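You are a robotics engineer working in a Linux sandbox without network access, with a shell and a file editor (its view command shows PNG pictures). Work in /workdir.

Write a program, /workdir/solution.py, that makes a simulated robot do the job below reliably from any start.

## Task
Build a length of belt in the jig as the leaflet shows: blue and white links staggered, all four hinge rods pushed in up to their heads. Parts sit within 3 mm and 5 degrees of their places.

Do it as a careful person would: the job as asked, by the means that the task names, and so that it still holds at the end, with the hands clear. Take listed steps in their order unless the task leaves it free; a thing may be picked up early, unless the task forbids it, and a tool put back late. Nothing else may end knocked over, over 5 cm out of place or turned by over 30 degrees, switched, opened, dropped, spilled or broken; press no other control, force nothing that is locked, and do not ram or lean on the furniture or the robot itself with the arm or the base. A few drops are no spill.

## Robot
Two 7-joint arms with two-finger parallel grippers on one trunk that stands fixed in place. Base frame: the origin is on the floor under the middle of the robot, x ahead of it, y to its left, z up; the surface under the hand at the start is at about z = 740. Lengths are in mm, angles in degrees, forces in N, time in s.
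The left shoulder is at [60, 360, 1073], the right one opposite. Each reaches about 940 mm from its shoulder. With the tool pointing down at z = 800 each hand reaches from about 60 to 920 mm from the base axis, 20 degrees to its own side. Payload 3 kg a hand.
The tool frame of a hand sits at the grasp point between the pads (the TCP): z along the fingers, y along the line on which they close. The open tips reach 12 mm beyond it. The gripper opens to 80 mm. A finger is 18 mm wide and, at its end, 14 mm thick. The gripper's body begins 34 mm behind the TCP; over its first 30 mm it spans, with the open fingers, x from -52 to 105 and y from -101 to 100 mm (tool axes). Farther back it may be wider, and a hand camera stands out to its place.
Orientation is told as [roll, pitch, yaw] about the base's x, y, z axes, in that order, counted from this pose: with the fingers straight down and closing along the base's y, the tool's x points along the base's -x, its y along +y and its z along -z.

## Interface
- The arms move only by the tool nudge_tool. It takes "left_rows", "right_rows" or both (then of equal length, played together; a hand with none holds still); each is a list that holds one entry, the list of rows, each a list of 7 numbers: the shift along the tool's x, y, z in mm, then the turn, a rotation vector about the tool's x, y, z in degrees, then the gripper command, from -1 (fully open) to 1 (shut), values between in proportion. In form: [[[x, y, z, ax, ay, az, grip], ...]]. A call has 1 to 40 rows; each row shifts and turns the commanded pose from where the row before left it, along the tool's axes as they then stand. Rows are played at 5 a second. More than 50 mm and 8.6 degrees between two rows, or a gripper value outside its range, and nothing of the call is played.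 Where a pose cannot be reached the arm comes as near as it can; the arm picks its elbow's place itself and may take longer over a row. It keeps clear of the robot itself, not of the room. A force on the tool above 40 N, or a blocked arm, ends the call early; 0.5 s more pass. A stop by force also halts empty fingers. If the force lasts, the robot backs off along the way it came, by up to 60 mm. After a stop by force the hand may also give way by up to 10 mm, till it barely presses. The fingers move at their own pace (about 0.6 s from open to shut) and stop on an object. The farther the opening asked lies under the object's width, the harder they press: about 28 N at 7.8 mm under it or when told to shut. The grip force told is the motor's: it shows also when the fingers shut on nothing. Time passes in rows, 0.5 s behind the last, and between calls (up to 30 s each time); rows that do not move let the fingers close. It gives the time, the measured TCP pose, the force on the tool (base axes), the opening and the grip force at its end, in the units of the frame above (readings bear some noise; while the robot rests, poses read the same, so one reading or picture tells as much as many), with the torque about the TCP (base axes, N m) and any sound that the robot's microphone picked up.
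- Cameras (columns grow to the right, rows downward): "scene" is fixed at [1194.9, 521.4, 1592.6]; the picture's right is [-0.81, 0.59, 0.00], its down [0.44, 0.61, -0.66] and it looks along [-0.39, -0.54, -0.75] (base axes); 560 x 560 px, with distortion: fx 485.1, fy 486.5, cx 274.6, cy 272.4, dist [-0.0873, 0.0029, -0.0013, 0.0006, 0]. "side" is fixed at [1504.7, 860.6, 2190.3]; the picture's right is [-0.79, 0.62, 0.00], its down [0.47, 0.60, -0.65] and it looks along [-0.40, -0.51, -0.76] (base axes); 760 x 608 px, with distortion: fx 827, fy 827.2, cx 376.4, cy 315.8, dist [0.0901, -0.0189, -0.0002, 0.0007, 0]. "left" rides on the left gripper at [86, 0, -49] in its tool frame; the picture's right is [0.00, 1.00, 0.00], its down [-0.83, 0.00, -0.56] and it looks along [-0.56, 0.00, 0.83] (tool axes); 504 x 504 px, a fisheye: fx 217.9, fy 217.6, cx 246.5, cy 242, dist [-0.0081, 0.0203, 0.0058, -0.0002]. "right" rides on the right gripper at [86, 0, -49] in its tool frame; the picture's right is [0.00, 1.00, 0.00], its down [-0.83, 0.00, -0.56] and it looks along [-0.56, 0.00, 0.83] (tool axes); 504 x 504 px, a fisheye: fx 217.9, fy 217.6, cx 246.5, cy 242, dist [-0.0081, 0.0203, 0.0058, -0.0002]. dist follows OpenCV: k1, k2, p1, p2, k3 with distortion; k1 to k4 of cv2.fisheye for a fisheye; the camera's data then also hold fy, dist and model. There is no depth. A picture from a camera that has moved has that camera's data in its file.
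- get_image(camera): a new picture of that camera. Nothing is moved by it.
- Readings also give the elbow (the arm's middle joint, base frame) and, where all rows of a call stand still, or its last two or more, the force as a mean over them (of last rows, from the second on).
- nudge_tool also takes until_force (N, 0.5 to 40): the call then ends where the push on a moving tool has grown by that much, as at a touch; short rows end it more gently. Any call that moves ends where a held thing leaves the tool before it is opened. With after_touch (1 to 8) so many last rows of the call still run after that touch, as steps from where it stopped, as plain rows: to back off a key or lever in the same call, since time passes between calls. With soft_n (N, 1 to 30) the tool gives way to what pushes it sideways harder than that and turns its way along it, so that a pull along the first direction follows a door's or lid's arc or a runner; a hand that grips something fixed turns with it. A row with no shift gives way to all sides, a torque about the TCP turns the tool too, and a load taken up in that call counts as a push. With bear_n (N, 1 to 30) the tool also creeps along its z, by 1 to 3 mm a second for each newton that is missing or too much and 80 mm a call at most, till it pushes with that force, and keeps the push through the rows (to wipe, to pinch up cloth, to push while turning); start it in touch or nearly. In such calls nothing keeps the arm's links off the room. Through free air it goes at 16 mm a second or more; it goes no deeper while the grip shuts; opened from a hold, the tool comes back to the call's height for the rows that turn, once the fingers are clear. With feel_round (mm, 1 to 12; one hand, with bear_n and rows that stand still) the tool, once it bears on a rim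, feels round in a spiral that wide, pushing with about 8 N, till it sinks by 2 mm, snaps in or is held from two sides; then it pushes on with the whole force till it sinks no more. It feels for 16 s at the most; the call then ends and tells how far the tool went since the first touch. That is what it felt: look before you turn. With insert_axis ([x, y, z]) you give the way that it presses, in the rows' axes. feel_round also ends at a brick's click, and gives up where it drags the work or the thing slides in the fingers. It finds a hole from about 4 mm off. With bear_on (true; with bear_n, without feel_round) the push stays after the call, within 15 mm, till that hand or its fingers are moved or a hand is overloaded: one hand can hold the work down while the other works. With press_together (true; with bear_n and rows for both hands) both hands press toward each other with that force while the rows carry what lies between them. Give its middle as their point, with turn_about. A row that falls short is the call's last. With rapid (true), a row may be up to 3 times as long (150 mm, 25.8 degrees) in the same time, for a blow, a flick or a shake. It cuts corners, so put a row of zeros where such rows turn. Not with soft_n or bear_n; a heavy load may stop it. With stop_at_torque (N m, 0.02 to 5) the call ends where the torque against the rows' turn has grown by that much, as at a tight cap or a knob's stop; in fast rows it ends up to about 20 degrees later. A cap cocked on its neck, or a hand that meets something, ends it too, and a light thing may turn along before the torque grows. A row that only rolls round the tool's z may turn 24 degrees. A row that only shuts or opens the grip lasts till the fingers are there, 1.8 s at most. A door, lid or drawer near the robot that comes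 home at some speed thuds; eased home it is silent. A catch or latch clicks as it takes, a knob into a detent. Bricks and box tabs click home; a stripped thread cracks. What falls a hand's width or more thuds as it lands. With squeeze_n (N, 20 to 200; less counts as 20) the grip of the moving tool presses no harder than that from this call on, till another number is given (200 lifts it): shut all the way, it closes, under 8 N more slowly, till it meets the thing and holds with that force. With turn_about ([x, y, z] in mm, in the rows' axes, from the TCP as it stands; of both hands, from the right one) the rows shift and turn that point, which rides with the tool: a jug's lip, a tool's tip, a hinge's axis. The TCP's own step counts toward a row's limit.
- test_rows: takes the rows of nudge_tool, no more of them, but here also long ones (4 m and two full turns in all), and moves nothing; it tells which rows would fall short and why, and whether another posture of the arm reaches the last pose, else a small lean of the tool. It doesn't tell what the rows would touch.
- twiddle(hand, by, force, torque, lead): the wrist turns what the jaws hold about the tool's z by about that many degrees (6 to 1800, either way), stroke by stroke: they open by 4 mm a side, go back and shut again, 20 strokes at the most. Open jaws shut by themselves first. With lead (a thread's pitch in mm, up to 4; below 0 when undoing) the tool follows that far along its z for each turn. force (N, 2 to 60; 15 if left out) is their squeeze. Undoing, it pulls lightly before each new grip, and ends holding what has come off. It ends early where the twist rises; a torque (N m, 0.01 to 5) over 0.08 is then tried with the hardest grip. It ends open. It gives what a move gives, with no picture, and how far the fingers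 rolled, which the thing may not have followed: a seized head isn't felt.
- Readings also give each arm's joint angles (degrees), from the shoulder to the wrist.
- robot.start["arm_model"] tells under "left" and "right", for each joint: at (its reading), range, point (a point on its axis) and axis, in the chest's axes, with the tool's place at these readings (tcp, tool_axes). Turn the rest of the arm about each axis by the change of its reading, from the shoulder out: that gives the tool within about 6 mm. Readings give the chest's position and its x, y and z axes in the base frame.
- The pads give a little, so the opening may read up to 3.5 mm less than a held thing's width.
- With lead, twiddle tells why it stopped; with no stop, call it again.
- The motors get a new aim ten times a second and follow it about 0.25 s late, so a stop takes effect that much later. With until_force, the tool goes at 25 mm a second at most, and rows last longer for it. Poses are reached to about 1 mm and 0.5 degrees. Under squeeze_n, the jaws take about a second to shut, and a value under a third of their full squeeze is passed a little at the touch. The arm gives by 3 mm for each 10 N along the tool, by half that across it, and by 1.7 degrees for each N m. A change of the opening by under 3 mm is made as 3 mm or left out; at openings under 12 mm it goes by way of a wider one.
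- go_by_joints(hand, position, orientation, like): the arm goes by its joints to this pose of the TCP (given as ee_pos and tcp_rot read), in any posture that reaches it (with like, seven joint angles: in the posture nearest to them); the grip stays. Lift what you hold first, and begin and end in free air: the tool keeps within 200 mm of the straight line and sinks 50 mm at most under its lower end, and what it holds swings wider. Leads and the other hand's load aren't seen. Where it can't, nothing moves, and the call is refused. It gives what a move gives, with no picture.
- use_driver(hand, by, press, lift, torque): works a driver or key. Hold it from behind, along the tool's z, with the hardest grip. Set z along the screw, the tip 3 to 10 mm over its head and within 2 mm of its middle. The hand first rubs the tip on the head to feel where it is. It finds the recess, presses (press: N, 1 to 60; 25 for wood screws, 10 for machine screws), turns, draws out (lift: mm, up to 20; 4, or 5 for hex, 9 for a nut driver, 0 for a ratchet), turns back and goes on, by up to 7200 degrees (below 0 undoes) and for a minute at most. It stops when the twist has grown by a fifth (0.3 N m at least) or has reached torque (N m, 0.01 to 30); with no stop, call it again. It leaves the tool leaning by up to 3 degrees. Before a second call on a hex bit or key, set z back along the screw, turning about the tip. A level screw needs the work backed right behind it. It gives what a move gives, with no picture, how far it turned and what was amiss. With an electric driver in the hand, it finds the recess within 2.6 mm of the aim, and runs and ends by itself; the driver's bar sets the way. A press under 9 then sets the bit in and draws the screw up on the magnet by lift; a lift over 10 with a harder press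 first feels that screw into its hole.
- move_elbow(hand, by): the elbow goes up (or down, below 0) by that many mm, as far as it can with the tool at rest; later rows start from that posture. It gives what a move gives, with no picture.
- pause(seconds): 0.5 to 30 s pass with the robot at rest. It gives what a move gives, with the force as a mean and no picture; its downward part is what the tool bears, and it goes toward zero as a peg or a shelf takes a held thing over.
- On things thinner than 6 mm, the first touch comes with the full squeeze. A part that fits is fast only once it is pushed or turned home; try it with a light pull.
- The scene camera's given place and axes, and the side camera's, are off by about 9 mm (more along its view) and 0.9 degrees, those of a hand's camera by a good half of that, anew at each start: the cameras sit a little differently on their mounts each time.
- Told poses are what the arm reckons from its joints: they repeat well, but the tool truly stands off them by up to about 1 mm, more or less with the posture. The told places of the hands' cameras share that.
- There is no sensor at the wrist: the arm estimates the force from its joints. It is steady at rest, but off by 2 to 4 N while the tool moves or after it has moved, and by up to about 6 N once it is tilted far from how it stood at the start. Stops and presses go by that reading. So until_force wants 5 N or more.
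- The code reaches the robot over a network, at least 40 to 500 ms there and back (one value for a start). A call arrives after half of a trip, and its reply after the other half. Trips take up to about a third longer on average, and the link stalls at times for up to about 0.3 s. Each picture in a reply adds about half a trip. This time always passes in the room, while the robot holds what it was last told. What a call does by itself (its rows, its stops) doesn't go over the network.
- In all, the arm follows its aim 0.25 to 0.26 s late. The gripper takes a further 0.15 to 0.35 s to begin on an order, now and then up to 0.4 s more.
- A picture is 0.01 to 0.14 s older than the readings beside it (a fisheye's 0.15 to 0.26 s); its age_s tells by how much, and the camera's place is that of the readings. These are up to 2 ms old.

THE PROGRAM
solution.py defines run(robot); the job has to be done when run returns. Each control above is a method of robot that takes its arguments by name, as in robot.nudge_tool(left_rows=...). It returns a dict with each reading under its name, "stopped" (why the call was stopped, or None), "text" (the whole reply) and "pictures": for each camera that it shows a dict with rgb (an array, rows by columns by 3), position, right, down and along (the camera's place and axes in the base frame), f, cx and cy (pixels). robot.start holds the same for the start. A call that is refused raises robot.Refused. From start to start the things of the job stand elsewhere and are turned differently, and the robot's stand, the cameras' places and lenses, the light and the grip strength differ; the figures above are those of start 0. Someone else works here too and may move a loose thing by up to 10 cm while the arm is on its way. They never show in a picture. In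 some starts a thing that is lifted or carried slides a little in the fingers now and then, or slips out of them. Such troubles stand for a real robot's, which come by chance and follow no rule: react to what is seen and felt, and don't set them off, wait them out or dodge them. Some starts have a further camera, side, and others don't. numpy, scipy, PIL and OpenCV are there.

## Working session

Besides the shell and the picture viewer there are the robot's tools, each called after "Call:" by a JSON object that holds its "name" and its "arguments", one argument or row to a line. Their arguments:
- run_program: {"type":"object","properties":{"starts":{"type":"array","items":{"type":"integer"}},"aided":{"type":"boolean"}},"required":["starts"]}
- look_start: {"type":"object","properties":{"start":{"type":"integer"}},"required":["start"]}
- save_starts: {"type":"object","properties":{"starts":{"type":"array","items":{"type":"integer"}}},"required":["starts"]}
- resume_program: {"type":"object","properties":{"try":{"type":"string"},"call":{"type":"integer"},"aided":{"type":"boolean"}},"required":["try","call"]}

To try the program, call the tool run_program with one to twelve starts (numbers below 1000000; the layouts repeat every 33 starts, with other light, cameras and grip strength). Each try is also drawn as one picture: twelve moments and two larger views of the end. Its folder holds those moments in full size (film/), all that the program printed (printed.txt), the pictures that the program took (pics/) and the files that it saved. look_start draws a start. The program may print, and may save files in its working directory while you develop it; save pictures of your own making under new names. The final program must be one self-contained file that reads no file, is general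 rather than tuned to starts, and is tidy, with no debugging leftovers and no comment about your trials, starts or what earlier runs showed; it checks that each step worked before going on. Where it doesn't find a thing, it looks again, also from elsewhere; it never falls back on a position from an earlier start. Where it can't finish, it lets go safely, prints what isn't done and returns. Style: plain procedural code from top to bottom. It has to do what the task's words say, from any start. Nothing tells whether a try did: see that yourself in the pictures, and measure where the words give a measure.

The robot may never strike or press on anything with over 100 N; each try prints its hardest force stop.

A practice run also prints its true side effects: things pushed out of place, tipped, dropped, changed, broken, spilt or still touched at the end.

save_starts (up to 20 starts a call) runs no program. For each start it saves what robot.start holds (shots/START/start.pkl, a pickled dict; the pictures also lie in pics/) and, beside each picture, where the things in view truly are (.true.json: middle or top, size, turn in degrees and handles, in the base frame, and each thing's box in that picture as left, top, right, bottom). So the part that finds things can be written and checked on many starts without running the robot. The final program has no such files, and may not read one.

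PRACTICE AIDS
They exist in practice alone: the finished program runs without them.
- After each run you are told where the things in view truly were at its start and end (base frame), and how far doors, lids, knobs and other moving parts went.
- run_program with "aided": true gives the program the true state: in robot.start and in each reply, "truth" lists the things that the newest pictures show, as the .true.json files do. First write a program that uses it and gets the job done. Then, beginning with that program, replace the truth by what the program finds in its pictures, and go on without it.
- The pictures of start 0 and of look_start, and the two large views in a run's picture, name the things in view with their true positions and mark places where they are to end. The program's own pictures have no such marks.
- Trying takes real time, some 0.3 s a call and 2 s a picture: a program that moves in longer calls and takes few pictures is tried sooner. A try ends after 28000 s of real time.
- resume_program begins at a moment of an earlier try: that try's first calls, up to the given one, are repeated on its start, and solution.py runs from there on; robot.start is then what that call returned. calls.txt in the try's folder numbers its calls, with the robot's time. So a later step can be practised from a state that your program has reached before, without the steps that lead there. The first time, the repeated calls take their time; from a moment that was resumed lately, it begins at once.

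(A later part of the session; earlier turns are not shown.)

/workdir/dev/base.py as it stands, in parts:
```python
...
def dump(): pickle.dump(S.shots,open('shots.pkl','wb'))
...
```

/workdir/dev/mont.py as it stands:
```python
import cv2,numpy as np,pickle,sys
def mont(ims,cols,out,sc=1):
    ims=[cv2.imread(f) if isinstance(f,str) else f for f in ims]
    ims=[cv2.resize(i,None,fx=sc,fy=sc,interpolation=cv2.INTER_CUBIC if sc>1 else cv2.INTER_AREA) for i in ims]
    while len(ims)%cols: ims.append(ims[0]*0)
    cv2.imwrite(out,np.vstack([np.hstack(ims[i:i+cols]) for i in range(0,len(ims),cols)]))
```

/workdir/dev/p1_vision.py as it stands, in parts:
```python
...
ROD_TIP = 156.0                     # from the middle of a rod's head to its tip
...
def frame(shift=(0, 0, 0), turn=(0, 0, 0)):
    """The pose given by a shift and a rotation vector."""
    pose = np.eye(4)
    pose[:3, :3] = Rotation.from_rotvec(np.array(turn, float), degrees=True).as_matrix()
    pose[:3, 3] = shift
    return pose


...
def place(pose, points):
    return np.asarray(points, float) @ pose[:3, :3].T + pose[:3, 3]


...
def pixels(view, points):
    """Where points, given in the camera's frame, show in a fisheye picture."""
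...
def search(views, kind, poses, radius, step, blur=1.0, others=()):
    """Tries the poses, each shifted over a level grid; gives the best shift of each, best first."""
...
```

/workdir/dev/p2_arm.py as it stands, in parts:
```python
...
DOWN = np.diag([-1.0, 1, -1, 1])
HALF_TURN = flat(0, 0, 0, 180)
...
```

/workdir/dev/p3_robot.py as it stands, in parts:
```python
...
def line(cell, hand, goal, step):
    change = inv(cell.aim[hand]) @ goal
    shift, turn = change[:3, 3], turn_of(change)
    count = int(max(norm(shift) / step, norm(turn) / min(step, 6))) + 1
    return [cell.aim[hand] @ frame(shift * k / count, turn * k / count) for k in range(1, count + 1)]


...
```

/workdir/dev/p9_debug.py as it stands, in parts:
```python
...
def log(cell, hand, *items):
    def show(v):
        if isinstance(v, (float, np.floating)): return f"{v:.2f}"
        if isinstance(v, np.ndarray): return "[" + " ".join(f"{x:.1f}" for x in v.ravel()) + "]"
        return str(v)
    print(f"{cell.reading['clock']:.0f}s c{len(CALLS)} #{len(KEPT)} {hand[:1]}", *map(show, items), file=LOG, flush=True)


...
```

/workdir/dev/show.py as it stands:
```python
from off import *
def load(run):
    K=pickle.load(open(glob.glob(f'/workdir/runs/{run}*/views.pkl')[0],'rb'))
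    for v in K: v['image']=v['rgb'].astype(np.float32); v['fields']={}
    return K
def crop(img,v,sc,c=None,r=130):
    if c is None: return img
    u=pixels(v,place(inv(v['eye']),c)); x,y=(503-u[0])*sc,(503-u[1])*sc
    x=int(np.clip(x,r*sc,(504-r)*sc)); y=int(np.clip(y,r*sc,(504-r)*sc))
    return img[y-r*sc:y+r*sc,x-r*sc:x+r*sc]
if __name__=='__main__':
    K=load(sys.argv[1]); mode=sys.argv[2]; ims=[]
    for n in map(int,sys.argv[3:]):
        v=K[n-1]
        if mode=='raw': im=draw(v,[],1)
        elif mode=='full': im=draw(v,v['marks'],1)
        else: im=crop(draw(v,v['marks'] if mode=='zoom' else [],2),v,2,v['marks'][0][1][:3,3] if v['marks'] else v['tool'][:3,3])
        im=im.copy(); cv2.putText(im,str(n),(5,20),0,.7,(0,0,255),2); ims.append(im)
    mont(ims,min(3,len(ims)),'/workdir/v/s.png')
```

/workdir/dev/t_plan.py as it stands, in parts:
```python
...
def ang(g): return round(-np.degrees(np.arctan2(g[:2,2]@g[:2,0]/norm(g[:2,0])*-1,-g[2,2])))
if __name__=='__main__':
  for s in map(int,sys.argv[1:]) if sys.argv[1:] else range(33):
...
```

View /workdir/runs/013_start116/film.png

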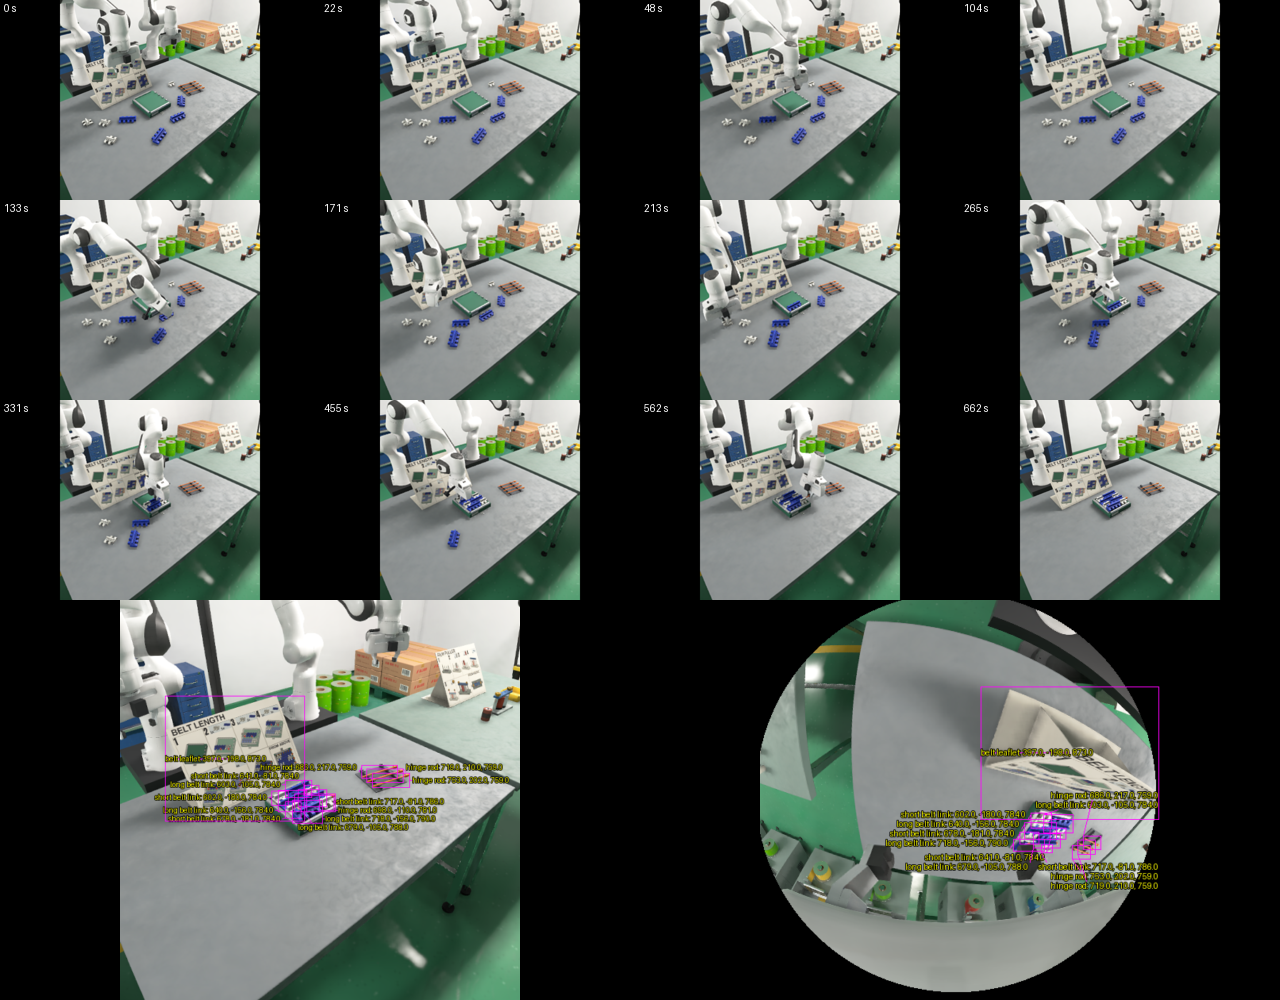

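```bash
cd /workdir/runs; for s in 104 106; do echo == $s; n=$(grep -n "PLAN ROD" 013_start$s/log.txt | sed -n "$([ $s = 104 ] && echo 3 || echo 4)p" | cut -d: -f1); tail -n +$n 013_start$s/log.txt | grep -v "stride\|  jig\|settled" | cut -c1-190 | head -42; done
```

```text
== 104
909s c633 #93 r PLAN ROD -38 [507.3 -331.5 759.0] 14.61 roll 0.00 [-0.0 -14.0 -0.0]
909s c633 #93 r travel [507.0 -332.4 808.0] 77.30 rows 20 top 1065.00 swing 0 lift 0 berth 16
918s c638 #94 r close rod [507.5 -330.2 759.0] -103.03 moved 1.28 0.89 aslant [1.4 0.0 1.1] [-0.0 -0.5 0.0] 0.91
922s c640 #94 r down 0.49 [0.2 -0.3 0.3]
924s c641 #94 r gripped 11.00 35.70 [1.5, -0.9, 1.9]
924s c641 #94 r travel [601.8 -228.2 781.0] 89.94 rows 7 top 790.06 swing 0 lift 6.06 berth 16
927s c645 #95 r in hand rod [0.1 -0.1 0.1] [-0.0 0.2 0.3] 0.59 0.66
927s c645 #95 r tip [17.1 -1.2 6.4]
930s c648 #96 r in hand rod [1.1 -0.1 0.2] [0.0 -0.5 0.1] 0.63 0.64
930s c648 #96 r tip [2.1 -0.4 -0.9]
932s c650 #97 r in hand rod [-0.7 0.1 -0.1] [-0.0 0.1 -0.1] 0.61 0.68
932s c650 #97 r tip [-0.4 0.5 0.2]
941s c655 #97 r threading (0, 0) 134.00 135.31 [1.3, -1.3, 0.4]
949s c656 #97 r threading (0, 0) 20.56 21.55 [1.6, -1.3, 0.5]
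953s c658 #97 r travel [602.0 -104.7 785.7] 89.94 rows 3 top 789.51 swing 0 lift 0.16 berth 16
963s c663 #97 r pushed -2.18 [1.9, -9.9, 0.9]
966s c666 #98 r ROD GAP -38 [-1.2 0.9 0.5] 0.79
966s c666 #98 r PLAN ROD 0 [473.9 -323.9 759.0] 16.52 roll 0.00 [-0.0 -14.0 -0.0]
966s c666 #98 r travel [473.7 -324.9 808.0] 77.19 rows 13 top 830.67 swing 0 lift 0 berth 16
972s c670 #99 r close rod [474.4 -322.6 759.2] -103.06 moved 1.42 0.90 aslant [1.5 0.0 1.2] [0.0 -0.3 -0.0] 0.93
976s c672 #99 r down 0.75 [0.2 0.0 0.7]
977s c673 #99 r gripped 11.00 36.20 [1.8, -1.3, 1.5]
977s c673 #99 r travel [639.8 -228.2 781.0] 89.94 rows 9 top 789.29 swing 0 lift 6.06 berth 16
981s c677 #100 r in hand rod [1.6 -0.1 -0.4] [-0.0 -0.1 0.3] 0.68 0.67
981s c677 #100 r tip [19.8 -0.2 5.4]
985s c681 #101 r in hand rod [-0.6 0.0 -0.2] [0.0 0.1 -0.0] 0.65 0.66
985s c681 #101 r tip [-0.4 1.0 0.1]
998s c691 #101 r threading (0, 0) 134.00 134.68 [1.1, -1.9, 0.7]
1007s c692 #101 r threading (0, 0) 20.98 21.69 [1.4, -2.2, 2.6]
1010s c694 #101 r travel [640.0 -104.9 785.7] 89.94 rows 3 top 789.10 swing 0 lift 0.16 berth 16
1021s c699 #101 r pushed -1.98 [1.5, -9.4, 0.9]
1024s c702 #102 r ROD GAP 0 [-1.0 0.8 0.5] 0.90
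1024s c702 #102 r travel [430.0 -500.0 1070.0] 15.00 rows 23 top 1070.00 swing 0 lift 0 berth 16
1030s c706 #102 l travel [500.0 290.0 1065.0] -0.00 rows 11 top 1070.00 swing 0 lift 0 berth 16
1034s c710 #103 l travel [770.0 230.0 1065.0] -0.00 rows 13 top 1065.00 swing 0 lift 0 berth 16
1040s c714 #104 l travel [430.0 500.0 1070.0] -15.00 rows 20 top 1070.00 swing 0 lift 0 berth 16
1048s c718 #104 r travel [500.0 -290.0 1065.0] -0.00 rows 11 top 1070.00 swing 0 lift 0 berth 16
1052s c722 #105 r travel [770.0 -230.0 1065.0] -0.00 rows 13 top 1065.00 swing 0 lift 0 berth 16
1058s c726 #106 r travel [430.0 -500.0 1070.0] 15.00 rows 20 top 1070.00 swing 0 lift 0 berth 16
1064s c730 #106 l travel [420.0 180.0 1065.0] -100.00 rows 15 top 1070.00 swing 0 lift 0 berth 16
1068s c734 #107 l travel [640.0 450.0 1065.0] -0.00 rows 16 top 1065.00 swing 0 lift 0 berth 16
1073s c738 #108 l travel [430.0 500.0 1070.0] -15.00 rows 10 top 1070.00 swing 0 lift 0 berth 16
== 106
799s c495 #63 l PLAN ROD 76 [699.6 408.9 759.1] 14.28 roll 0.00 [-0.0 -14.0 -0.0]
799s c495 #63 l travel [699.2 409.8 808.1] -63.89 rows 16 top 830.67 swing 0 lift 0 berth 16
805s c499 #64 l close rod [698.5 408.0 759.2] 116.55 moved 1.48 0.74 aslant [4.5 -0.0 4.2] [0.0 -1.2 0.0] 0.88
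810s c501 #64 l down 0.87 [0.1 0.8 -0.3]
812s c502 #64 l gripped 10.90 44.20 [0.1, 0.7, -0.4]
812s c502 #64 l travel [584.9 227.5 781.0] -90.10 rows 10 top 789.04 swing 0 lift 6.06 berth 16
816s c506 #65 l in hand rod [0.5 0.0 -0.2] [-0.0 -4.2 -0.2] 0.61 0.63
816s c506 #65 l tip [17.8 0.1 -6.1]
823s c513 #66 l in hand rod [-0.5 -0.2 -1.0] [-0.0 -1.7 -0.1] 0.58 0.58
823s c513 #66 l tip [0.5 0.9 -4.6]
826s c515 #67 l in hand rod [-4.7 0.1 -2.8] [-0.0 -11.3 0.0] 0.52 0.64
826s c515 #67 l tip [-1.9 0.5 -34.3]
834s c522 #68 l in hand rod [2.6 -0.0 -0.2] [0.0 -0.8 -0.0] 0.71 0.82
834s c522 #68 l tip [2.3 -1.0 -2.8]
838s c526 #69 l in hand rod [-0.6 -0.1 -0.0] [-0.0 0.1 -0.0] 0.64 0.71
838s c526 #69 l tip [-0.7 0.0 -0.3]
850s c534 #69 l threading (0, 0) 134.00 135.10 [-1.9, 2.1, 1.6]
860s c536 #69 l threading (0, 0) 15.31 16.05 [-2.3, 5.7, 5.9]
864s c538 #69 l travel [584.7 98.6 785.7] -90.10 rows 6 top 788.69 swing 0 lift 0.16 berth 16
876s c544 #69 l pushed -2.72 [-1.3, 7.8, 1.3]
879s c547 #70 l ROD GAP -38 [-1.5 0.5 -0.4] 0.72
879s c548 #71 l ROD GAP 0 [-0.5 1.1 0.6] 0.73
879s c549 #72 l ROD GAP 38 [-1.6 0.9 0.0] 0.68
879s c550 #73 l ROD GAP 76 [0.5 -0.7 0.2] 0.22
879s c550 #73 l travel [587.3 45.0 848.0] -70.38 rows 5 top 848.00 swing 0 lift 0 berth 16
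886s c554 #74 l ROD GAP 76 [-0.9 -1.1 0.2] 0.20
886s c554 #74 l travel [577.1 49.8 848.0] -160.38 rows 13 top 848.00 swing 0 lift 0 berth 16
892s c558 #75 l ROD GAP 76 [14.3 0.1 -0.5] 0.29
892s c558 #75 l travel [592.1 55.2 848.0] 19.62 rows 24 top 848.00 swing 0 lift 0 berth 16
901s c563 #76 l ROD GAP 76 [-3.8 1.7 -0.4] 0.24
901s c563 #76 l FIND AGAIN rod [584.6 52.5 777.0]
901s c563 #76 l travel [575.4 14.9 881.0] -76.03 rows 13 top 881.00 swing 0 lift 0 berth 16
907s c567 #77 l travel [620.9 -12.4 881.0] -166.03 rows 13 top 881.00 swing 0 lift 0 berth 16
912s c571 #78 l travel [548.1 -30.5 881.0] 13.97 rows 24 top 881.00 swing 0 lift 0 berth 16
921s c576 #79 l travel [500.0 290.0 1065.0] -0.00 rows 17 top 1065.00 swing 0 lift 0 berth 16
927s c580 #80 l travel [770.0 230.0 1065.0] -0.00 rows 13 top 1065.00 swing 0 lift 0 berth 16
933s c584 #81 l travel [430.0 500.0 1070.0] -15.00 rows 20 top 1070.00 swing 0 lift 0 berth 16
941s c588 #81 r travel [500.0 -290.0 1065.0] -0.00 rows 11 top 1070.00 swing 0 lift 0 berth 16
945s c592 #82 r travel [770.0 -230.0 1065.0] -0.00 rows 13 top 1065.00 swing 0 lift 0 berth 16
951s c596 #83 r travel [430.0 -500.0 1070.0] 15.00 rows 20 top 1070.00 swing 0 lift 0 berth 16
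958s c600 #83 l travel [420.0 180.0 1065.0] -100.00 rows 15 top 1070.00 swing 0 lift 0 berth 16
962s c604 #84 l travel [640.0 450.0 1065.0] -0.00 rows 16 top 1065.00 swing 0 lift 0 berth 16
```

```bash
cd /workdir/runs; grep -h "threading\|pushed\|ROD GAP" 013_start{102,126,99,110,113,119,122}/log.txt | grep -v "134.00" | cut -c1-100 | awk '{$2="";$3="";print}' | paste - - - | cut -c1-230 | head -50
```

```text
525s   l threading (0, 0) 20.79 22.31 [0.4, 0.8, -1.4]	538s   l pushed -2.14 [-0.7, 7.7, -2.0]	542s   l ROD GAP -38 [-1.6 1.5 0.3] 0.84
585s   l threading (0, 0) 20.52 22.09 [0.3, 1.4, -1.3]	598s   l pushed -1.99 [-0.5, 7.8, -1.6]	602s   l ROD GAP 0 [-1.4 1.5 0.3] 0.90
650s   l threading (0, 0) 21.83 24.01 [0.9, 2.8, -0.6]	664s   l pushed -2.24 [1.2, 7.2, -3.2]	667s   l ROD GAP 38 [-1.5 0.7 0.3] 0.82
726s   l threading (-1, 0) 19.45 20.74 [0.9, 3.7, -2.5]	739s   l pushed -2.39 [2.1, 6.3, -1.5]	743s   l ROD GAP -38 [-0.8 0.9 0.3] 0.73
743s   l ROD GAP 0 [-0.4 0.2 0.3] 0.80	743s   l ROD GAP 38 [-1.5 0.4 -0.0] 0.78	743s   l ROD GAP 76 [-1.6 1.2 0.2] 0.87
477s   r threading (0, 0) 20.34 22.04 [3.2, -0.2, -1.6]	491s   r pushed -1.27 [1.4, -9.0, -0.2]	494s   r ROD GAP -38 [-0.9 0.1 0.4] 0.59
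538s   r threading (0, 0) 20.11 22.99 [2.9, -1.1, -1.4]	552s   r pushed -1.43 [2.0, -8.5, 0.0]	555s   r ROD GAP 0 [-0.5 1.4 0.7] 0.77
596s   r threading (0, 0) 21.30 22.18 [3.2, -0.3, -0.1]	610s   r pushed -1.20 [1.1, -10.3, -1.9]	613s   r ROD GAP 38 [-1.3 0.5 0.1] 0.78
649s   r threading (0, 0) 19.92 22.06 [2.9, -3.0, -3.0]	663s   r pushed -1.09 [2.7, -11.6, -1.3]	666s   r ROD GAP -38 [-1.2 0.5 -0.3] 0.73
666s   r ROD GAP 0 [0.2 1.1 0.6] 0.79	666s   r ROD GAP 38 [-0.0 0.6 0.4] 0.75	666s   r ROD GAP 76 [0.8 0.6 0.9] 0.85
605s   l threading (0, 0) 20.23 21.82 [-0.2, -0.9, -1.3]	619s   l pushed -2.08 [0.4, 4.2, 1.3]	622s   l ROD GAP -38 [-1.7 1.4 0.3] 0.86
664s   l threading (0, 0) 19.13 20.17 [0.6, 0.3, 0.9]	678s   l pushed -1.64 [-0.1, 7.2, 2.9]	681s   l ROD GAP 0 [-1.7 1.1 0.1] 0.81
715s   l threading (0, 0) 20.50 21.79 [0.6, -1.3, 1.0]	729s   l pushed -1.97 [0.4, 7.6, 1.4]	732s   l ROD GAP 38 [-1.5 0.3 0.3] 0.81
772s   l threading (0, 0) 20.65 22.16 [-0.4, -1.7, 0.7]	786s   l pushed -2.10 [0.1, 7.7, 1.8]	790s   l ROD GAP -38 [-1.1 0.2 -0.1] 0.69
790s   l ROD GAP 0 [-1.2 -0.0 0.1] 0.81	790s   l ROD GAP 38 [-1.3 0.6 0.0] 0.75	790s   l ROD GAP 76 [-2.2 0.4 0.0] 0.83
505s   r threading (0, 0) 20.01 21.71 [-1.7, 1.1, -1.7]	520s   r pushed -2.83 [0.1, -7.8, 0.1]	523s   r ROD GAP -38 [-1.6 1.0 0.2] 0.85
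561s   r threading (0, 0) 21.43 22.88 [-0.2, -0.8, -0.8]	576s   r pushed -2.71 [0.6, -4.2, 1.0]	580s   r ROD GAP 0 [-1.0 -0.0 0.6] 0.81
633s   r threading (0, 0) 21.01 22.20 [-2.1, 0.6, -0.4]	648s   r pushed -2.45 [1.1, -5.5, -0.8]	651s   r ROD GAP 38 [-1.2 0.7 0.5] 0.79
698s   r threading (0, 0) 20.12 21.75 [0.4, 0.1, -0.5]	712s   r pushed -2.83 [-1.2, -7.3, 0.7]	716s   r ROD GAP -38 [-1.3 0.2 -0.0] 0.75
716s   r ROD GAP 0 [-0.6 0.6 0.3] 0.74	716s   r ROD GAP 38 [-1.2 0.5 0.2] 0.74	716s   r ROD GAP 76 [-1.4 0.5 0.4] 0.82
477s   r threading (0, 0) 20.87 22.56 [1.5, -2.5, -2.0]	491s   r pushed -2.43 [0.4, -8.4, -0.7]	494s   r ROD GAP -38 [-1.2 1.2 0.5] 0.92
532s   r threading (0, 0) 20.03 21.33 [0.8, -2.9, -0.8]	545s   r pushed -2.15 [0.1, -9.2, 0.4]	548s   r ROD GAP 0 [-1.3 1.4 0.4] 0.95
582s   r threading (0, 0) 20.26 21.36 [1.1, -2.5, -3.0]	596s   r pushed -2.59 [-0.5, -9.4, -0.6]	599s   r ROD GAP 38 [-1.1 1.0 0.6] 0.94
645s   r threading (0, 0) 20.96 22.47 [1.5, -2.6, -0.4]	659s   r pushed -2.56 [0.3, -7.9, -0.6]	662s   r ROD GAP -38 [-1.2 1.3 0.2] 0.79
662s   r ROD GAP 0 [-0.9 0.6 0.5] 0.78	662s   r ROD GAP 38 [-0.5 0.9 0.3] 0.83	662s   r ROD GAP 76 [-1.2 0.7 0.2] 0.92
831s   r threading (0, 0) 20.61 23.08 [-0.1, -0.5, -0.7]	846s   r pushed -1.76 [0.5, -6.9, 0.0]	849s   r ROD GAP -38 [-1.2 0.8 0.3] 0.73
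895s   r threading (0, 0) 19.81 21.79 [-1.6, -0.1, 0.1]	909s   r pushed -1.75 [0.1, -7.6, -0.9]	912s   r ROD GAP 0 [-0.8 1.0 0.6] 0.83
973s   r threading (0, 0) 19.79 22.62 [-1.0, 0.4, 0.3]	988s   r pushed -1.99 [-0.5, -5.5, -0.4]	991s   r ROD GAP 38 [-1.0 1.2 0.3] 0.74
1034s   r threading (0, 0) 19.37 20.98 [-0.5, 0.3, -0.3]	1048s   r pushed -2.02 [-0.6, -6.8, 0.6]	1052s   r ROD GAP -38 [-1.4 1.2 0.0] 0.75
1052s   r ROD GAP 0 [-0.7 0.7 0.3] 0.70	1052s   r ROD GAP 38 [-1.0 0.3 -0.0] 0.78	1052s   r ROD GAP 76 [-1.2 0.3 0.3] 0.72
607s   l threading (0, 0) 20.45 20.69 [1.6, -1.3, -2.2]	622s   l pushed -1.98 [1.1, 4.7, 0.3]	626s   l ROD GAP -38 [-1.3 0.9 0.5] 0.87
674s   l threading (0, 0) 19.93 21.84 [1.3, -2.5, 1.4]	689s   l pushed -1.73 [-0.4, 5.8, 1.4]	693s   l ROD GAP 0 [-1.4 1.4 0.3] 0.88
743s   l threading (0, 0) 20.52 21.88 [0.8, -1.2, -0.6]	758s   l pushed -1.79 [0.1, 8.6, -1.5]	762s   l ROD GAP 38 [-1.3 0.9 0.4] 0.84
819s   l threading (0, 0) 19.91 21.86 [1.0, -2.3, 0.1]	834s   l pushed -1.74 [1.2, 6.0, 0.3]	837s   l ROD GAP -38 [-1.9 -0.7 -0.5] 0.79
837s   l ROD GAP 0 [-1.0 -0.2 0.1] 0.76	837s   l ROD GAP 38 [-0.9 0.6 0.3] 0.74	837s   l ROD GAP 76 [-1.3 0.9 0.3] 0.78
```

```bash
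cd /workdir/runs; n=$(grep -n "PLAN ROD" 013_start104/log.txt | sed -n 1p | cut -d: -f1); tail -n +$n 013_start104/log.txt | grep -v "stride\|  jig\|settled" | cut -c1-170 | awk '/^90[0-9]s/{exit} {print}' | grep -v " travel " | head -70; grep "NOTE" 013_start104/log.txt | head
```

```text
482s c333 #46 r PLAN ROD -38 [573.6 -346.1 759.0] 12.27 roll 0.00 [-0.0 -14.0 -0.0]
493s c341 #47 r close rod [573.6 -345.4 759.0] -103.05 moved 0.73 0.91 aslant [1.5 0.1 1.1] [-0.0 -0.4 0.0] 0.93
497s c343 #47 r down 0.72 [0.3 -0.4 0.6]
499s c344 #47 r gripped 11.00 35.70 [2.1, -1.4, 1.7]
503s c348 #48 r in hand rod [0.3 -0.2 0.7] [0.0 -0.6 -0.0] 0.63 0.64
503s c348 #48 r tip [17.6 -1.2 5.1]
507s c352 #49 r in hand rod [-4.6 0.1 -2.8] [-0.0 -12.4 0.0] 0.61 0.71
507s c352 #49 r tip [-0.5 -0.4 -35.0]
511s c356 #50 r in hand rod [1.0 -0.3 -0.0] [0.0 -1.0 -0.0] 0.71 0.86
511s c356 #50 r tip [0.3 -1.2 -2.9]
518s c363 #51 r in hand rod [-0.4 -0.1 -0.1] [-0.0 -0.0 0.0] 0.71 0.64
518s c363 #51 r tip [0.4 -0.9 0.1]
532s c374 #51 r threading (0, 0) 134.00 134.93 [1.1, -1.6, 1.9]
541s c376 #51 r threading (0, 0) 15.04 16.42 [1.2, -2.7, 4.4]
556s c384 #51 r pushed -3.46 [1.3, -4.7, 0.6]
559s c387 #52 r ROD GAP -38 [15.0 -1.6 0.1] 0.14
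564s c391 #53 r ROD GAP -38 [14.4 0.2 0.0] 0.09
569s c395 #54 r ROD GAP -38 [-1.8 -1.0 0.1] 0.28
578s c400 #55 r ROD GAP -38 [17.6 -0.7 0.1] 0.10
578s c400 #55 r FIND AGAIN rod [602.0 -53.2 777.0]
696s c486 #70 r PLAN ROD -38 [540.1 -339.0 759.1] 13.05 roll 0.00 [-0.0 -14.0 -0.0]
706s c491 #71 r close rod [540.4 -338.1 759.2] -102.95 moved 0.93 0.85 aslant [1.9 0.0 1.6] [-0.0 -0.4 -0.0] 0.93
710s c493 #71 r down 0.52 [0.1 -0.5 -0.0]
711s c494 #71 r gripped 11.00 35.30 [2.4, 0.5, 1.2]
715s c498 #72 r in hand rod [-1.6 -0.1 -0.3] [0.0 -0.4 -0.1] 0.58 0.63
715s c498 #72 r tip [15.3 -0.6 4.2]
721s c504 #73 r in hand rod [-3.3 -0.1 -2.6] [-0.0 -12.3 0.0] 0.60 0.75
721s c504 #73 r tip [1.2 0.7 -35.1]
725s c508 #74 r in hand rod [-1.2 -0.1 -0.0] [0.0 0.0 -0.0] 0.82 0.82
725s c508 #74 r tip [-1.6 -0.6 -0.6]
741s c521 #74 r threading (0, 0) 134.00 134.41 [-0.4, -1.9, 2.7]
751s c523 #74 r threading (0, 0) 12.60 15.09 [0.9, -0.7, 1.3]
766s c531 #74 r pushed -2.95 [0.1, -5.7, 0.9]
769s c534 #75 r ROD GAP -38 [0.3 1.0 0.4] 0.20
773s c538 #76 r ROD GAP -38 [6.1 1.0 0.1] 0.26
779s c542 #77 r ROD GAP -38 [-1.7 -0.6 -0.2] 0.45
787s c547 #78 r ROD GAP -38 [16.4 1.4 0.3] 0.17
787s c547 #78 r FIND AGAIN rod [602.0 -53.2 777.0]
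111s call 60 NOTE stopped in row 3 (left hand): the held thing left the tool; the commanded pose is now the measured one
```

```bash
cd /workdir/dev; python3 show.py 013_start106 zoom 65 66 67 68 69 73
```

```text
(no output)
```

View /workdir/v/s.png

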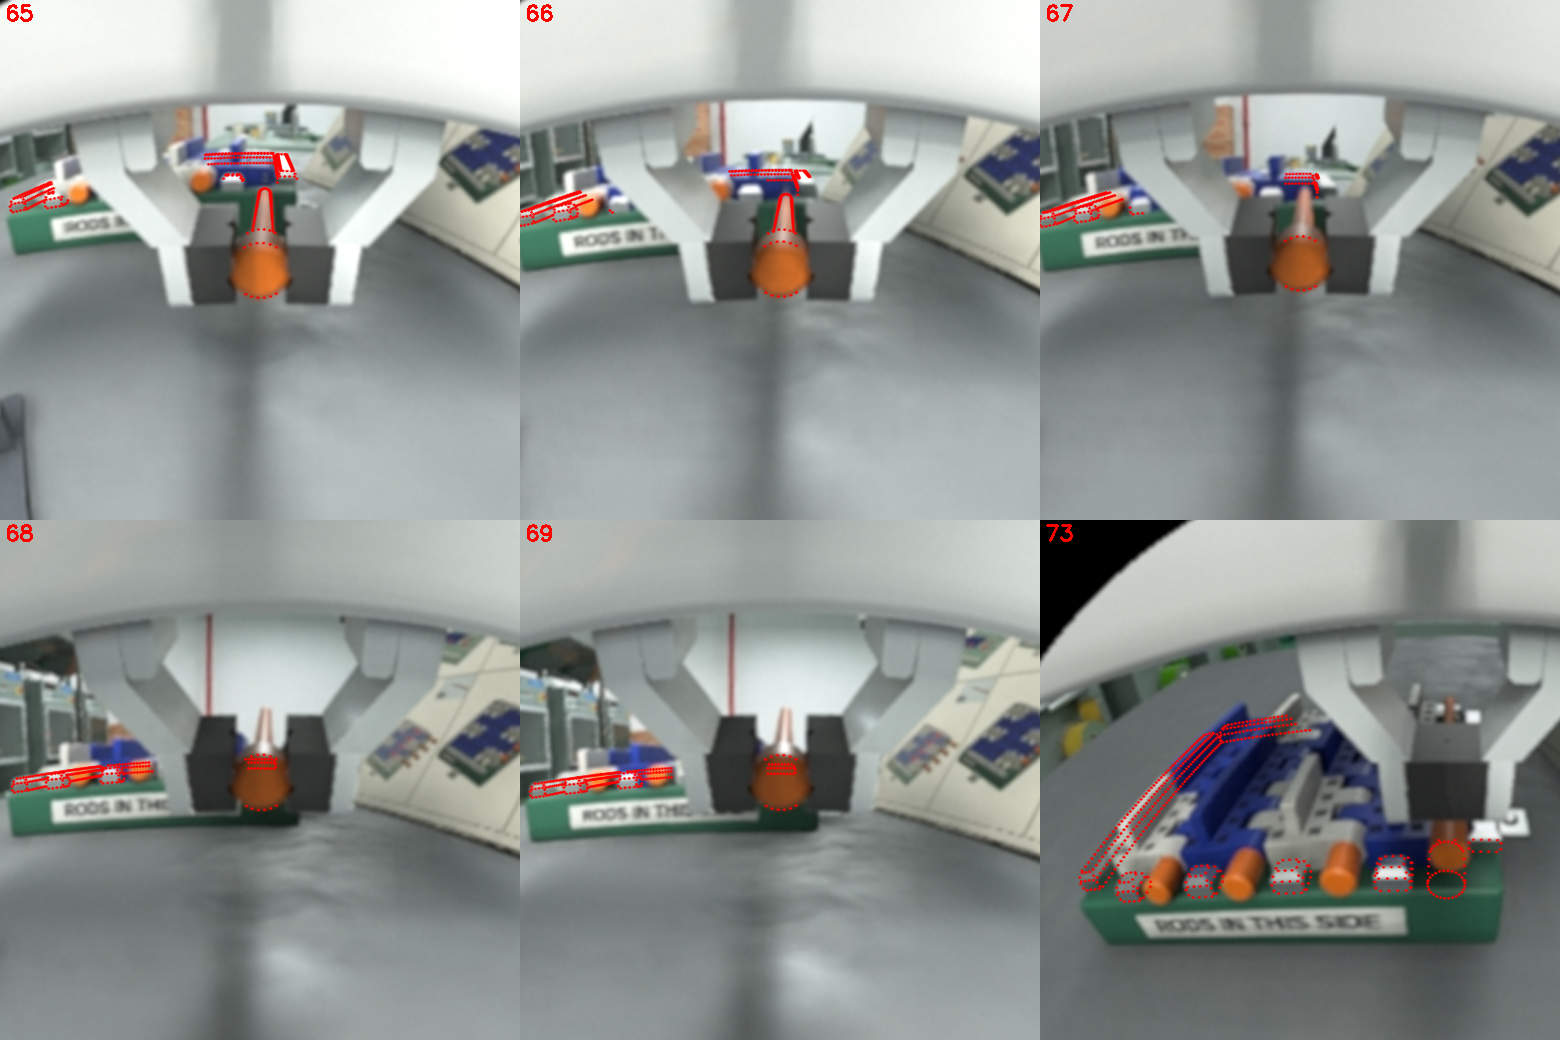

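```bash
cd /workdir/dev; cat off.py; cat > rodset.py <<'E'
from show import *
import re
D=[]
for f in sorted(glob.glob('/workdir/runs/01[23]*/log.txt')):
    run=f.split('/')[-2]; K=None; first=False
    for l in open(f):
        if 'PLAN ROD' in l:
            lean=-float(re.findall(r'\[(.*?)\]',l)[1].split()[1]); g=np.array(list(map(float,re.findall(r'\[(.*?)\]',l)[1].split()))); z=float(re.findall(r'\[(.*?)\]',l)[0].split()[2]); first=True
        if 'in hand rod' in l:
            if K is None: K=pickle.load(open(f.replace('log.txt','views.pkl'),'rb'))
            n=int(re.search(r'#(\d+)',l).group(1)); v=K[n-1]
            grip=inv(HALF_TURN)@frame(turn=g)@inv(DOWN); grip[:3,3]=(1,0,4 if z>755 else 8.5)
            D.append(dict(run=run,n=n,view=v,grip=grip,first=first,line=l.split('in hand rod')[1].strip())); first=False
pickle.dump(D,open('rodset.pkl','wb')); print(len(D))
for d in D:
    v=list(map(float,re.findall(r'-?\d+\.\d+',d['line'])))
    if abs(v[4])>1 or abs(v[0])>2.5: print(d['run'],d['n'],d['first'],d['line'])
E
python3 rodset.py
```

```text
import sys,pickle,json,glob,time
from p1_vision import *
from mont import mont
def toolpose(r,h):
    M=np.eye(4); M[:3,:3]=Rotation.from_euler('xyz',r[h+'_tcp_rot'],degrees=True).as_matrix()@np.diag([-1.,1,-1]); M[:3,3]=r[h+'_ee_pos']; return M
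def mkview(p,r,h):
    E=np.eye(4); E[:3,:3]=Rotation.from_matrix(np.array([p['right'],p['down'],p['along']]).T).as_matrix(); E[:3,3]=p['position']
    return dict(p,image=p['rgb'].astype(np.float32),eye=E,tool=toolpose(r,h),gripper=gripper_planes(r[h+'_opening']),fields={},hand=h)
def startviews(s):
    d=pickle.load(open(f'/workdir/shots/{s}/start.pkl','rb')); return [mkview(d['pictures'][h],d,h) for h in HANDS]
def truth(s):
    th={}
    for f in glob.glob(f'/workdir/shots/{s}/pics/*.true.json'):
        for t in json.load(open(f))['things']: th[(t['name'],tuple(t['centre']))]=t
    return list(th.values())
def draw(view,things,sc=2,others=()):
    img=cv2.resize(np.clip(view['image'],0,255).astype(np.uint8),None,fx=sc,fy=sc,interpolation=cv2.INTER_CUBIC)
    for kind,pose in things:
        i=visible_edges(view,kind,pose,others); uv=(pixels(view,place(inv(view['eye'])@pose,SHAPES[kind]['points'][i]))+.5)*sc-.5
        for u in uv: cv2.circle(img,(int(round(u[0]*16)),int(round(u[1]*16))),12,(255,0,0),-1,cv2.LINE_AA,4)
    return img[::-1,::-1,::-1].copy()Traceback (most recent call last):
  File "/workdir/dev/rodset.py", line 12, in <module>
    grip=inv(HALF_TURN)@frame(turn=g)@inv(DOWN); grip[:3,3]=(1,0,4 if z>755 else 8.5)
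             ^^^^^^^^^
NameError: name 'HALF_TURN' is not defined
```

```bash
cd /workdir/dev; sed -i 's/^import re$/import re\nexec(open("p2_arm.py").read())/' rodset.py; python3 rodset.py; cat > rodview.py <<'E'
from off import *
D=pickle.load(open('rodset.pkl','rb'))
for d in D: d['view']['image']=d['view']['rgb'].astype(np.float32); d['view']['fields']={}
def strip(d,marks=(),sc=5):
    v=d['view']; pose=v['tool']@inv(d['grip']); c=pixels(v,place(inv(v['eye'])@pose,(0,0,0))); x,y=int(round(c[0])),int(round(c[1]))
    im=cv2.resize(v['rgb'][y-18:y+72,x-14:x+14],None,fx=sc,fy=sc,interpolation=cv2.INTER_CUBIC)
    for p,col in [(pose,(0,255,0))]+[(m,(255,0,0)) for m in marks]:
        for q in ((-ROD_TIP,0,0),(7.7,0,-6)):
            u=(pixels(v,place(inv(v['eye'])@p,q))-(x-14,y-18)+.5)*sc
            s=1 if col[0] else -1
            cv2.line(im,(int(u[0])+s*14,int(u[1])),(int(u[0])+s*40,int(u[1])),col,1)
    im=im[::-1,::-1,::-1].copy(); cv2.putText(im,f"{d['run'][9:]}:{d['n']}",(2,14),0,.5,(0,255,255),1); return im
if __name__=='__main__':
    E=[d for d in D if d['first']][int(sys.argv[1])::int(sys.argv[2])][:24]
    mont([strip(d) for d in E],12,'/workdir/v/s.png')
E
python3 rodview.py 0 2
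```

```text
106
013_start102 62 True [-0.6 -0.2 -0.5] [0.0 -1.3 0.0] 0.91 0.91
013_start104 49 False [-4.6 0.1 -2.8] [-0.0 -12.4 0.0] 0.61 0.71
013_start104 73 False [-3.3 -0.1 -2.6] [-0.0 -12.3 0.0] 0.60 0.75
013_start106 65 True [0.5 0.0 -0.2] [-0.0 -4.2 -0.2] 0.61 0.63
013_start106 66 False [-0.5 -0.2 -1.0] [-0.0 -1.7 -0.1] 0.58 0.58
013_start106 67 False [-4.7 0.1 -2.8] [-0.0 -11.3 0.0] 0.52 0.64
013_start106 68 False [2.6 -0.0 -0.2] [0.0 -0.8 -0.0] 0.71 0.82
```

View /workdir/v/s.png

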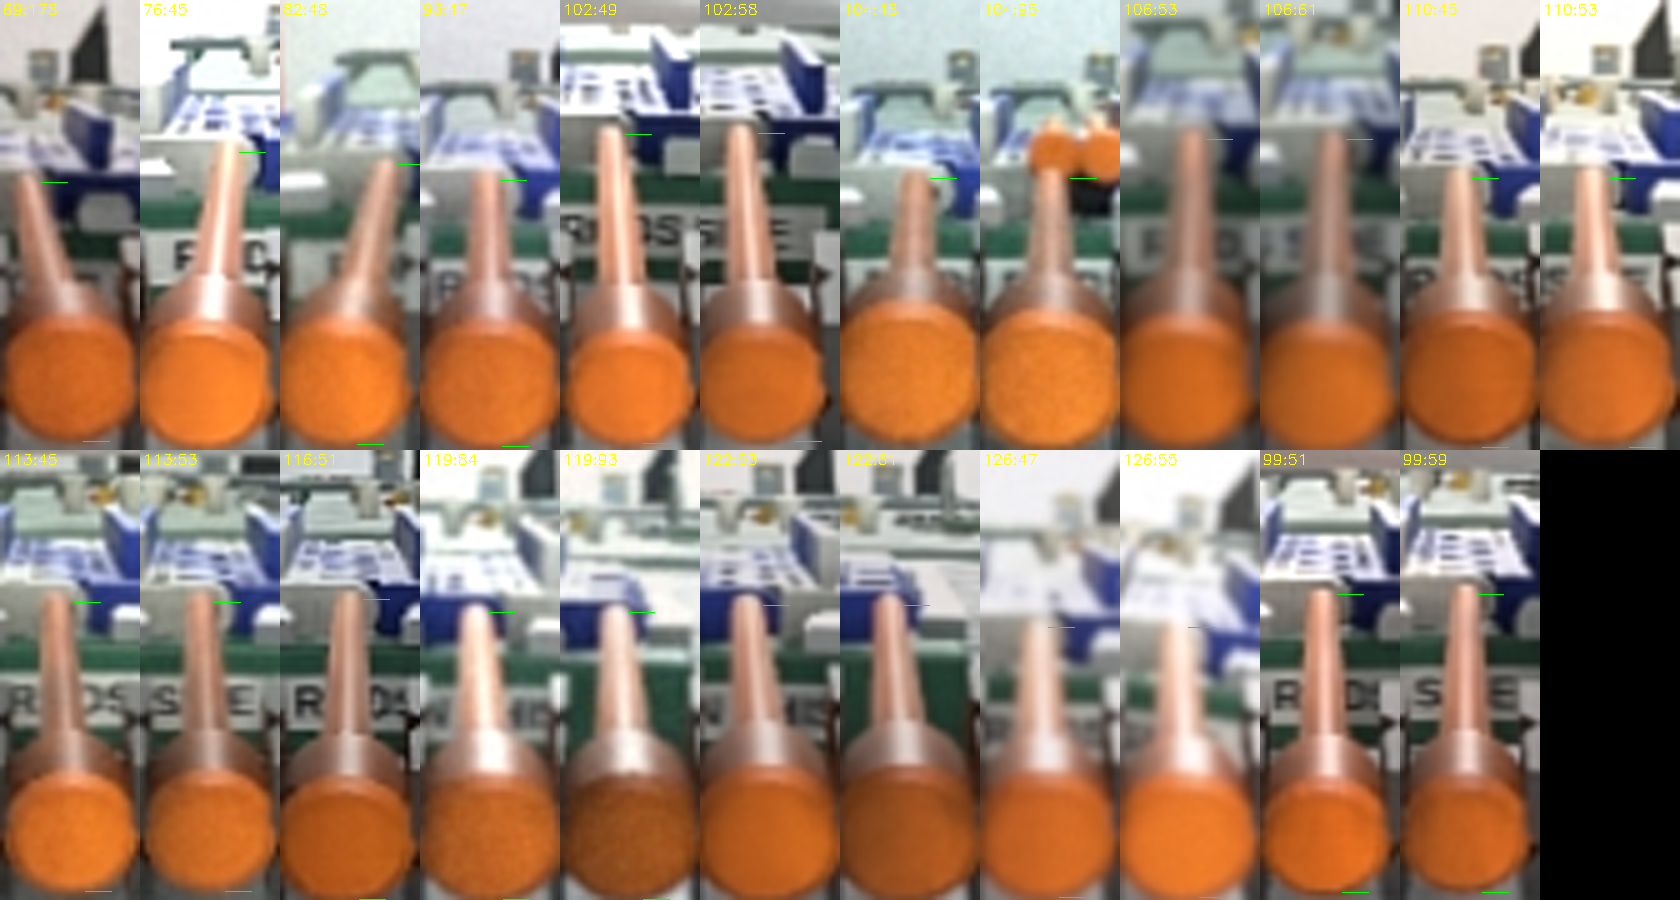

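```bash
cd /workdir/runs; grep -v "stride\|  jig\|settled\| travel \|sighting" 013_start112/log.txt | cut -c1-170 | sed -n '14,75p'; for s in 013_start*; do echo -n "$s: "; grep "in hand blue\|in hand white" $s/log.txt | python3 -c "
import sys,re
o=[]
for l in sys.stdin:
    v=list(map(float,re.findall(r'-?\d+\.\d+',l.split('in hand')[1])))
    if max(map(abs,v[:3]))>3 or max(map(abs,v[3:6]))>2.5: o.append(v[:6])
print(len(o),o[:4])"; grep -c "left the tool" $s/log.txt; done
```

```text
77s c52 #10  found white [516.8 284.2 740.0] 115.49 0.66
77s c52 #10  found white [585.6 166.2 740.0] 9.83 0.58
77s c52 #10 r PLAN 0 blue [522.2 -39.8 740.0] cost 13.07 [0.0 0.0 0.0] 0.00 to [633.0 4.9 770.0]
114s c61 #11 r close blue [522.3 -40.6 740.0] 0.14 moved 0.85 0.73 aslant [0.4 -0.1 -0.5] [-0.6 -0.4 -0.1] 0.75
118s c63 #11 r down 0.12 [-0.1 0.0 0.1]
120s c64 #11 r gripped 5.30 33.50 [-1.2, -0.9, 1.5]
127s c70 #12 r in hand blue [0.0 0.0 -0.1] [-0.4 0.1 -0.3] 0.70 0.70
135s c78 #13 r in hand blue [-0.0 0.0 -0.0] [-0.1 0.0 0.1] 0.73 0.73
144s c85 #13 r lowered [-0.1 0.1 0.3] [0.1, 0.7, 1.1]
148s c88 #14 r SEAT 0 [-0.4 0.1 -0.1] [-0.5 -0.1 -0.1] 0.83
148s c88 #14 l PLAN 1 white [702.3 258.8 740.0] cost 14.61 [0.0 0.0 0.0] 0.00 to [632.8 -70.1 770.0]
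162s c97 #15 l close white [702.5 258.8 740.0] 122.75 moved 0.22 0.88 aslant [0.4 0.1 0.6] [0.3 -0.2 -0.1] 0.91
166s c99 #15 l down 0.33 [-0.0 0.1 -0.3]
168s c100 #15 l gripped 5.30 32.90 [2.1, 2.7, 2.7]
174s c105 #16 l in hand white [-0.1 0.1 0.5] [-0.2 0.2 -0.2] 0.85 0.85
182s c113 #17 l in hand white [-0.2 0.2 -0.0] [0.3 0.6 0.2] 0.81 0.81
192s c120 #17 l lowered [-0.1 -0.4 0.2] [0.0, 1.8, 2.7]
195s c123 #18 l SEAT 1 [-0.0 -0.3 0.5] [0.1 0.4 0.4] 0.85
195s c123 #18 l PLAN 2 white [585.6 166.2 740.0] cost 13.03 [0.0 0.0 0.0] 0.00 to [671.1 29.8 770.0]
202s c127 #19 l close white [586.4 167.2 740.0] 9.88 moved 1.32 0.81 aslant [-0.6 0.0 0.7] [0.1 0.4 0.0] 0.82
206s c129 #19 l down 0.26 [-0.2 0.0 0.2]
208s c130 #19 l gripped 5.30 32.30 [-0.1, 1.2, 0.1]
214s c135 #20 l in hand white [-0.3 0.1 -3.3] [-0.2 -0.2 -0.2] 0.40 0.86
222s c143 #21 l in hand white [-0.0 0.0 -0.1] [0.1 0.3 -0.1] 0.85 0.85
232s c150 #21 l lowered [0.2 0.2 0.2] [1.5, 1.3, 2.9]
236s c153 #22 l SEAT 2 [-0.2 -0.1 0.4] [0.4 0.4 0.4] 0.88
236s c153 #22 l PLAN 3 blue [687.9 414.7 740.0] cost 14.26 [0.0 0.0 0.0] 0.00 to [670.9 -45.2 770.0]
243s c158 #23 l close blue [688.1 415.1 740.0] 23.71 moved 0.46 0.82 aslant [0.1 0.0 -0.1] [0.3 -0.1 0.1] 0.82
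247s c160 #23 l down 0.48 [0.1 0.3 0.4]
249s c161 #23 l gripped 5.30 33.10 [-0.3, 2.4, 1.6]
255s c166 #24 l in hand blue [-0.5 -0.1 -0.0] [-0.3 0.1 -0.2] 0.76 0.76
262s c174 #25 l in hand blue [0.0 0.0 -0.2] [0.0 0.1 0.0] 0.73 0.73
269s c178 #25 l lowered [0.2 -0.2 -0.1] [0.0, 1.7, 3.4]
272s c181 #26 l SEAT 3 [-1.0 -0.3 1.1] [0.2 0.7 0.0] 0.33
277s c185 #27 l SEAT 3 [-0.6 -0.9 1.1] [0.5 0.6 0.2] 0.39
282s c189 #28 l SEAT 3 [-0.3 0.3 1.0] [1.3 1.0 -0.2] 0.32
282s c189 #28 l FIND AGAIN blue [670.9 -45.2 770.0]
398s c272 #43 l PLAN 3 blue [704.7 152.5 740.0] cost 15.09 [0.0 0.0 0.0] 0.00 to [670.9 -45.2 770.0]
412s c280 #44 l close blue [705.1 153.0 740.0] 24.88 moved 0.65 0.84 aslant [-0.1 0.0 0.1] [0.1 0.0 0.0] 0.85
417s c282 #44 l down 0.45 [-0.0 0.2 0.4]
419s c283 #44 l gripped 5.30 33.30 [0.3, 2.3, 0.2]
426s c289 #45 l in hand blue [-0.4 0.1 -3.2] [0.1 0.1 -0.1] 0.34 0.78
429s c292 #46 l in hand blue [0.1 -0.1 0.5] [-0.2 -0.2 -0.1] 0.74 0.74
431s c295 #47 l in hand blue [-0.3 -0.1 0.1] [-0.1 0.7 -0.2] 0.75 0.75
434s c297 #47 l STOP stopped in row 3 (left hand): the force on the tool passed its limit a [674.0 -47.2 824.3] [671.4 -45.5 818.6] [2.0, 2.7, 1.5]
434s c298 #48 l in hand blue [-0.2 0.3 4.0] [0.4 0.0 0.2] 0.29 0.74
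436s c301 #49 l in hand blue [-0.2 -0.1 0.0] [-0.3 0.2 0.0] 0.76 0.76
439s c304 #50 l in hand blue [0.0 -0.0 -0.0] [-0.0 0.0 -0.0] 0.74 0.74
441s c306 #50 l STOP stopped in row 2 (left hand): the force on the tool passed its limit a [673.1 -46.8 824.6] [671.2 -45.7 814.6] [0.4, 2.3, 5.5]
441s c307 #51 l in hand blue [0.1 0.0 -0.1] [0.0 -0.0 0.0] 0.74 0.74
443s c310 #52 l in hand blue [-0.1 -0.0 -0.0] [0.0 0.2 0.1] 0.73 0.73
452s c317 #53 l in hand blue [-0.2 -0.2 -0.4] [-0.5 0.0 -0.2] 0.78 0.78
456s c319 #53 l set down blue [494.2 -48.0 739.9] [28.3 -195.7 -30.1]
460s c321 #53 r PLAN 3 blue [493.9 -47.7 740.0] cost 12.69 [0.0 0.0 0.0] 0.00 to [670.9 -45.2 770.0]
475s c330 #54 r close blue [494.3 -48.0 740.0] -90.43 moved 0.55 0.80 aslant [-0.2 -0.0 -0.3] [-0.2 0.2 -0.0] 0.80
479s c332 #54 r down 0.53 [0.1 0.4 0.3]
481s c333 #54 r gripped 5.30 32.30 [-0.9, -0.5, 1.4]
486s c338 #55 r in hand blue [-0.6 0.2 -0.3] [-0.1 0.1 -0.2] 0.61 0.61
488s c341 #56 r in hand blue [0.1 0.0 0.2] [-0.0 -0.1 -0.0] 0.63 0.63
491s c344 #57 r in hand blue [-0.1 0.2 0.1] [0.4 0.3 -0.0] 0.63 0.63
493s c346 #57 r STOP stopped in row 2 (right hand): the force on the tool passed its limit  [674.5 -44.6 825.9] [671.3 -45.0 815.7] [-0.5, -1.2, 4.0]
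493s c347 #58 r in hand blue [-0.1 -0.1 0.0] [-0.3 0.3 -0.0] 0.63 0.63
013_start102: 2 [[-0.1, 0.1, -6.4, -0.0, 0.1, -0.1], [0.5, -0.1, -3.5, -0.6, -0.2, -0.2]]
0
013_start104: 0 []
2
013_start106: 2 [[-20.0, -0.9, 0.6, -0.9, -0.4, 2.3], [0.1, 0.1, -6.9, 0.0, 0.4, -0.1]]
2
013_start110: 0 []
0
013_start112: 14 [[-0.3, 0.1, -3.3, -0.2, -0.2, -0.2], [-0.4, 0.1, -3.2, 0.1, 0.1, -0.1], [-0.2, 0.3, 4.0, 0.4, 0.0, 0.2], [-2.6, -2.1, 0.0, -4.6, 6.5, -0.3]]
8
013_start113: 0 []
0
013_start116: 0 []
0
013_start119: 1 [[-5.2, 0.3, -8.9, 0.9, 13.9, 0.1]]
0
013_start122: 2 [[0.2, 0.2, -6.6, 0.2, 0.0, 0.1], [-1.1, 0.1, -5.7, -0.2, 0.9, 0.2]]
2
013_start124: 1 [[10.7, 0.0, -0.3, 0.4, 0.9, -0.3]]
0
013_start126: 0 []
0
013_start99: 1 [[-9.5, 0.2, 0.3, 0.2, 0.1, -0.0]]
0
```

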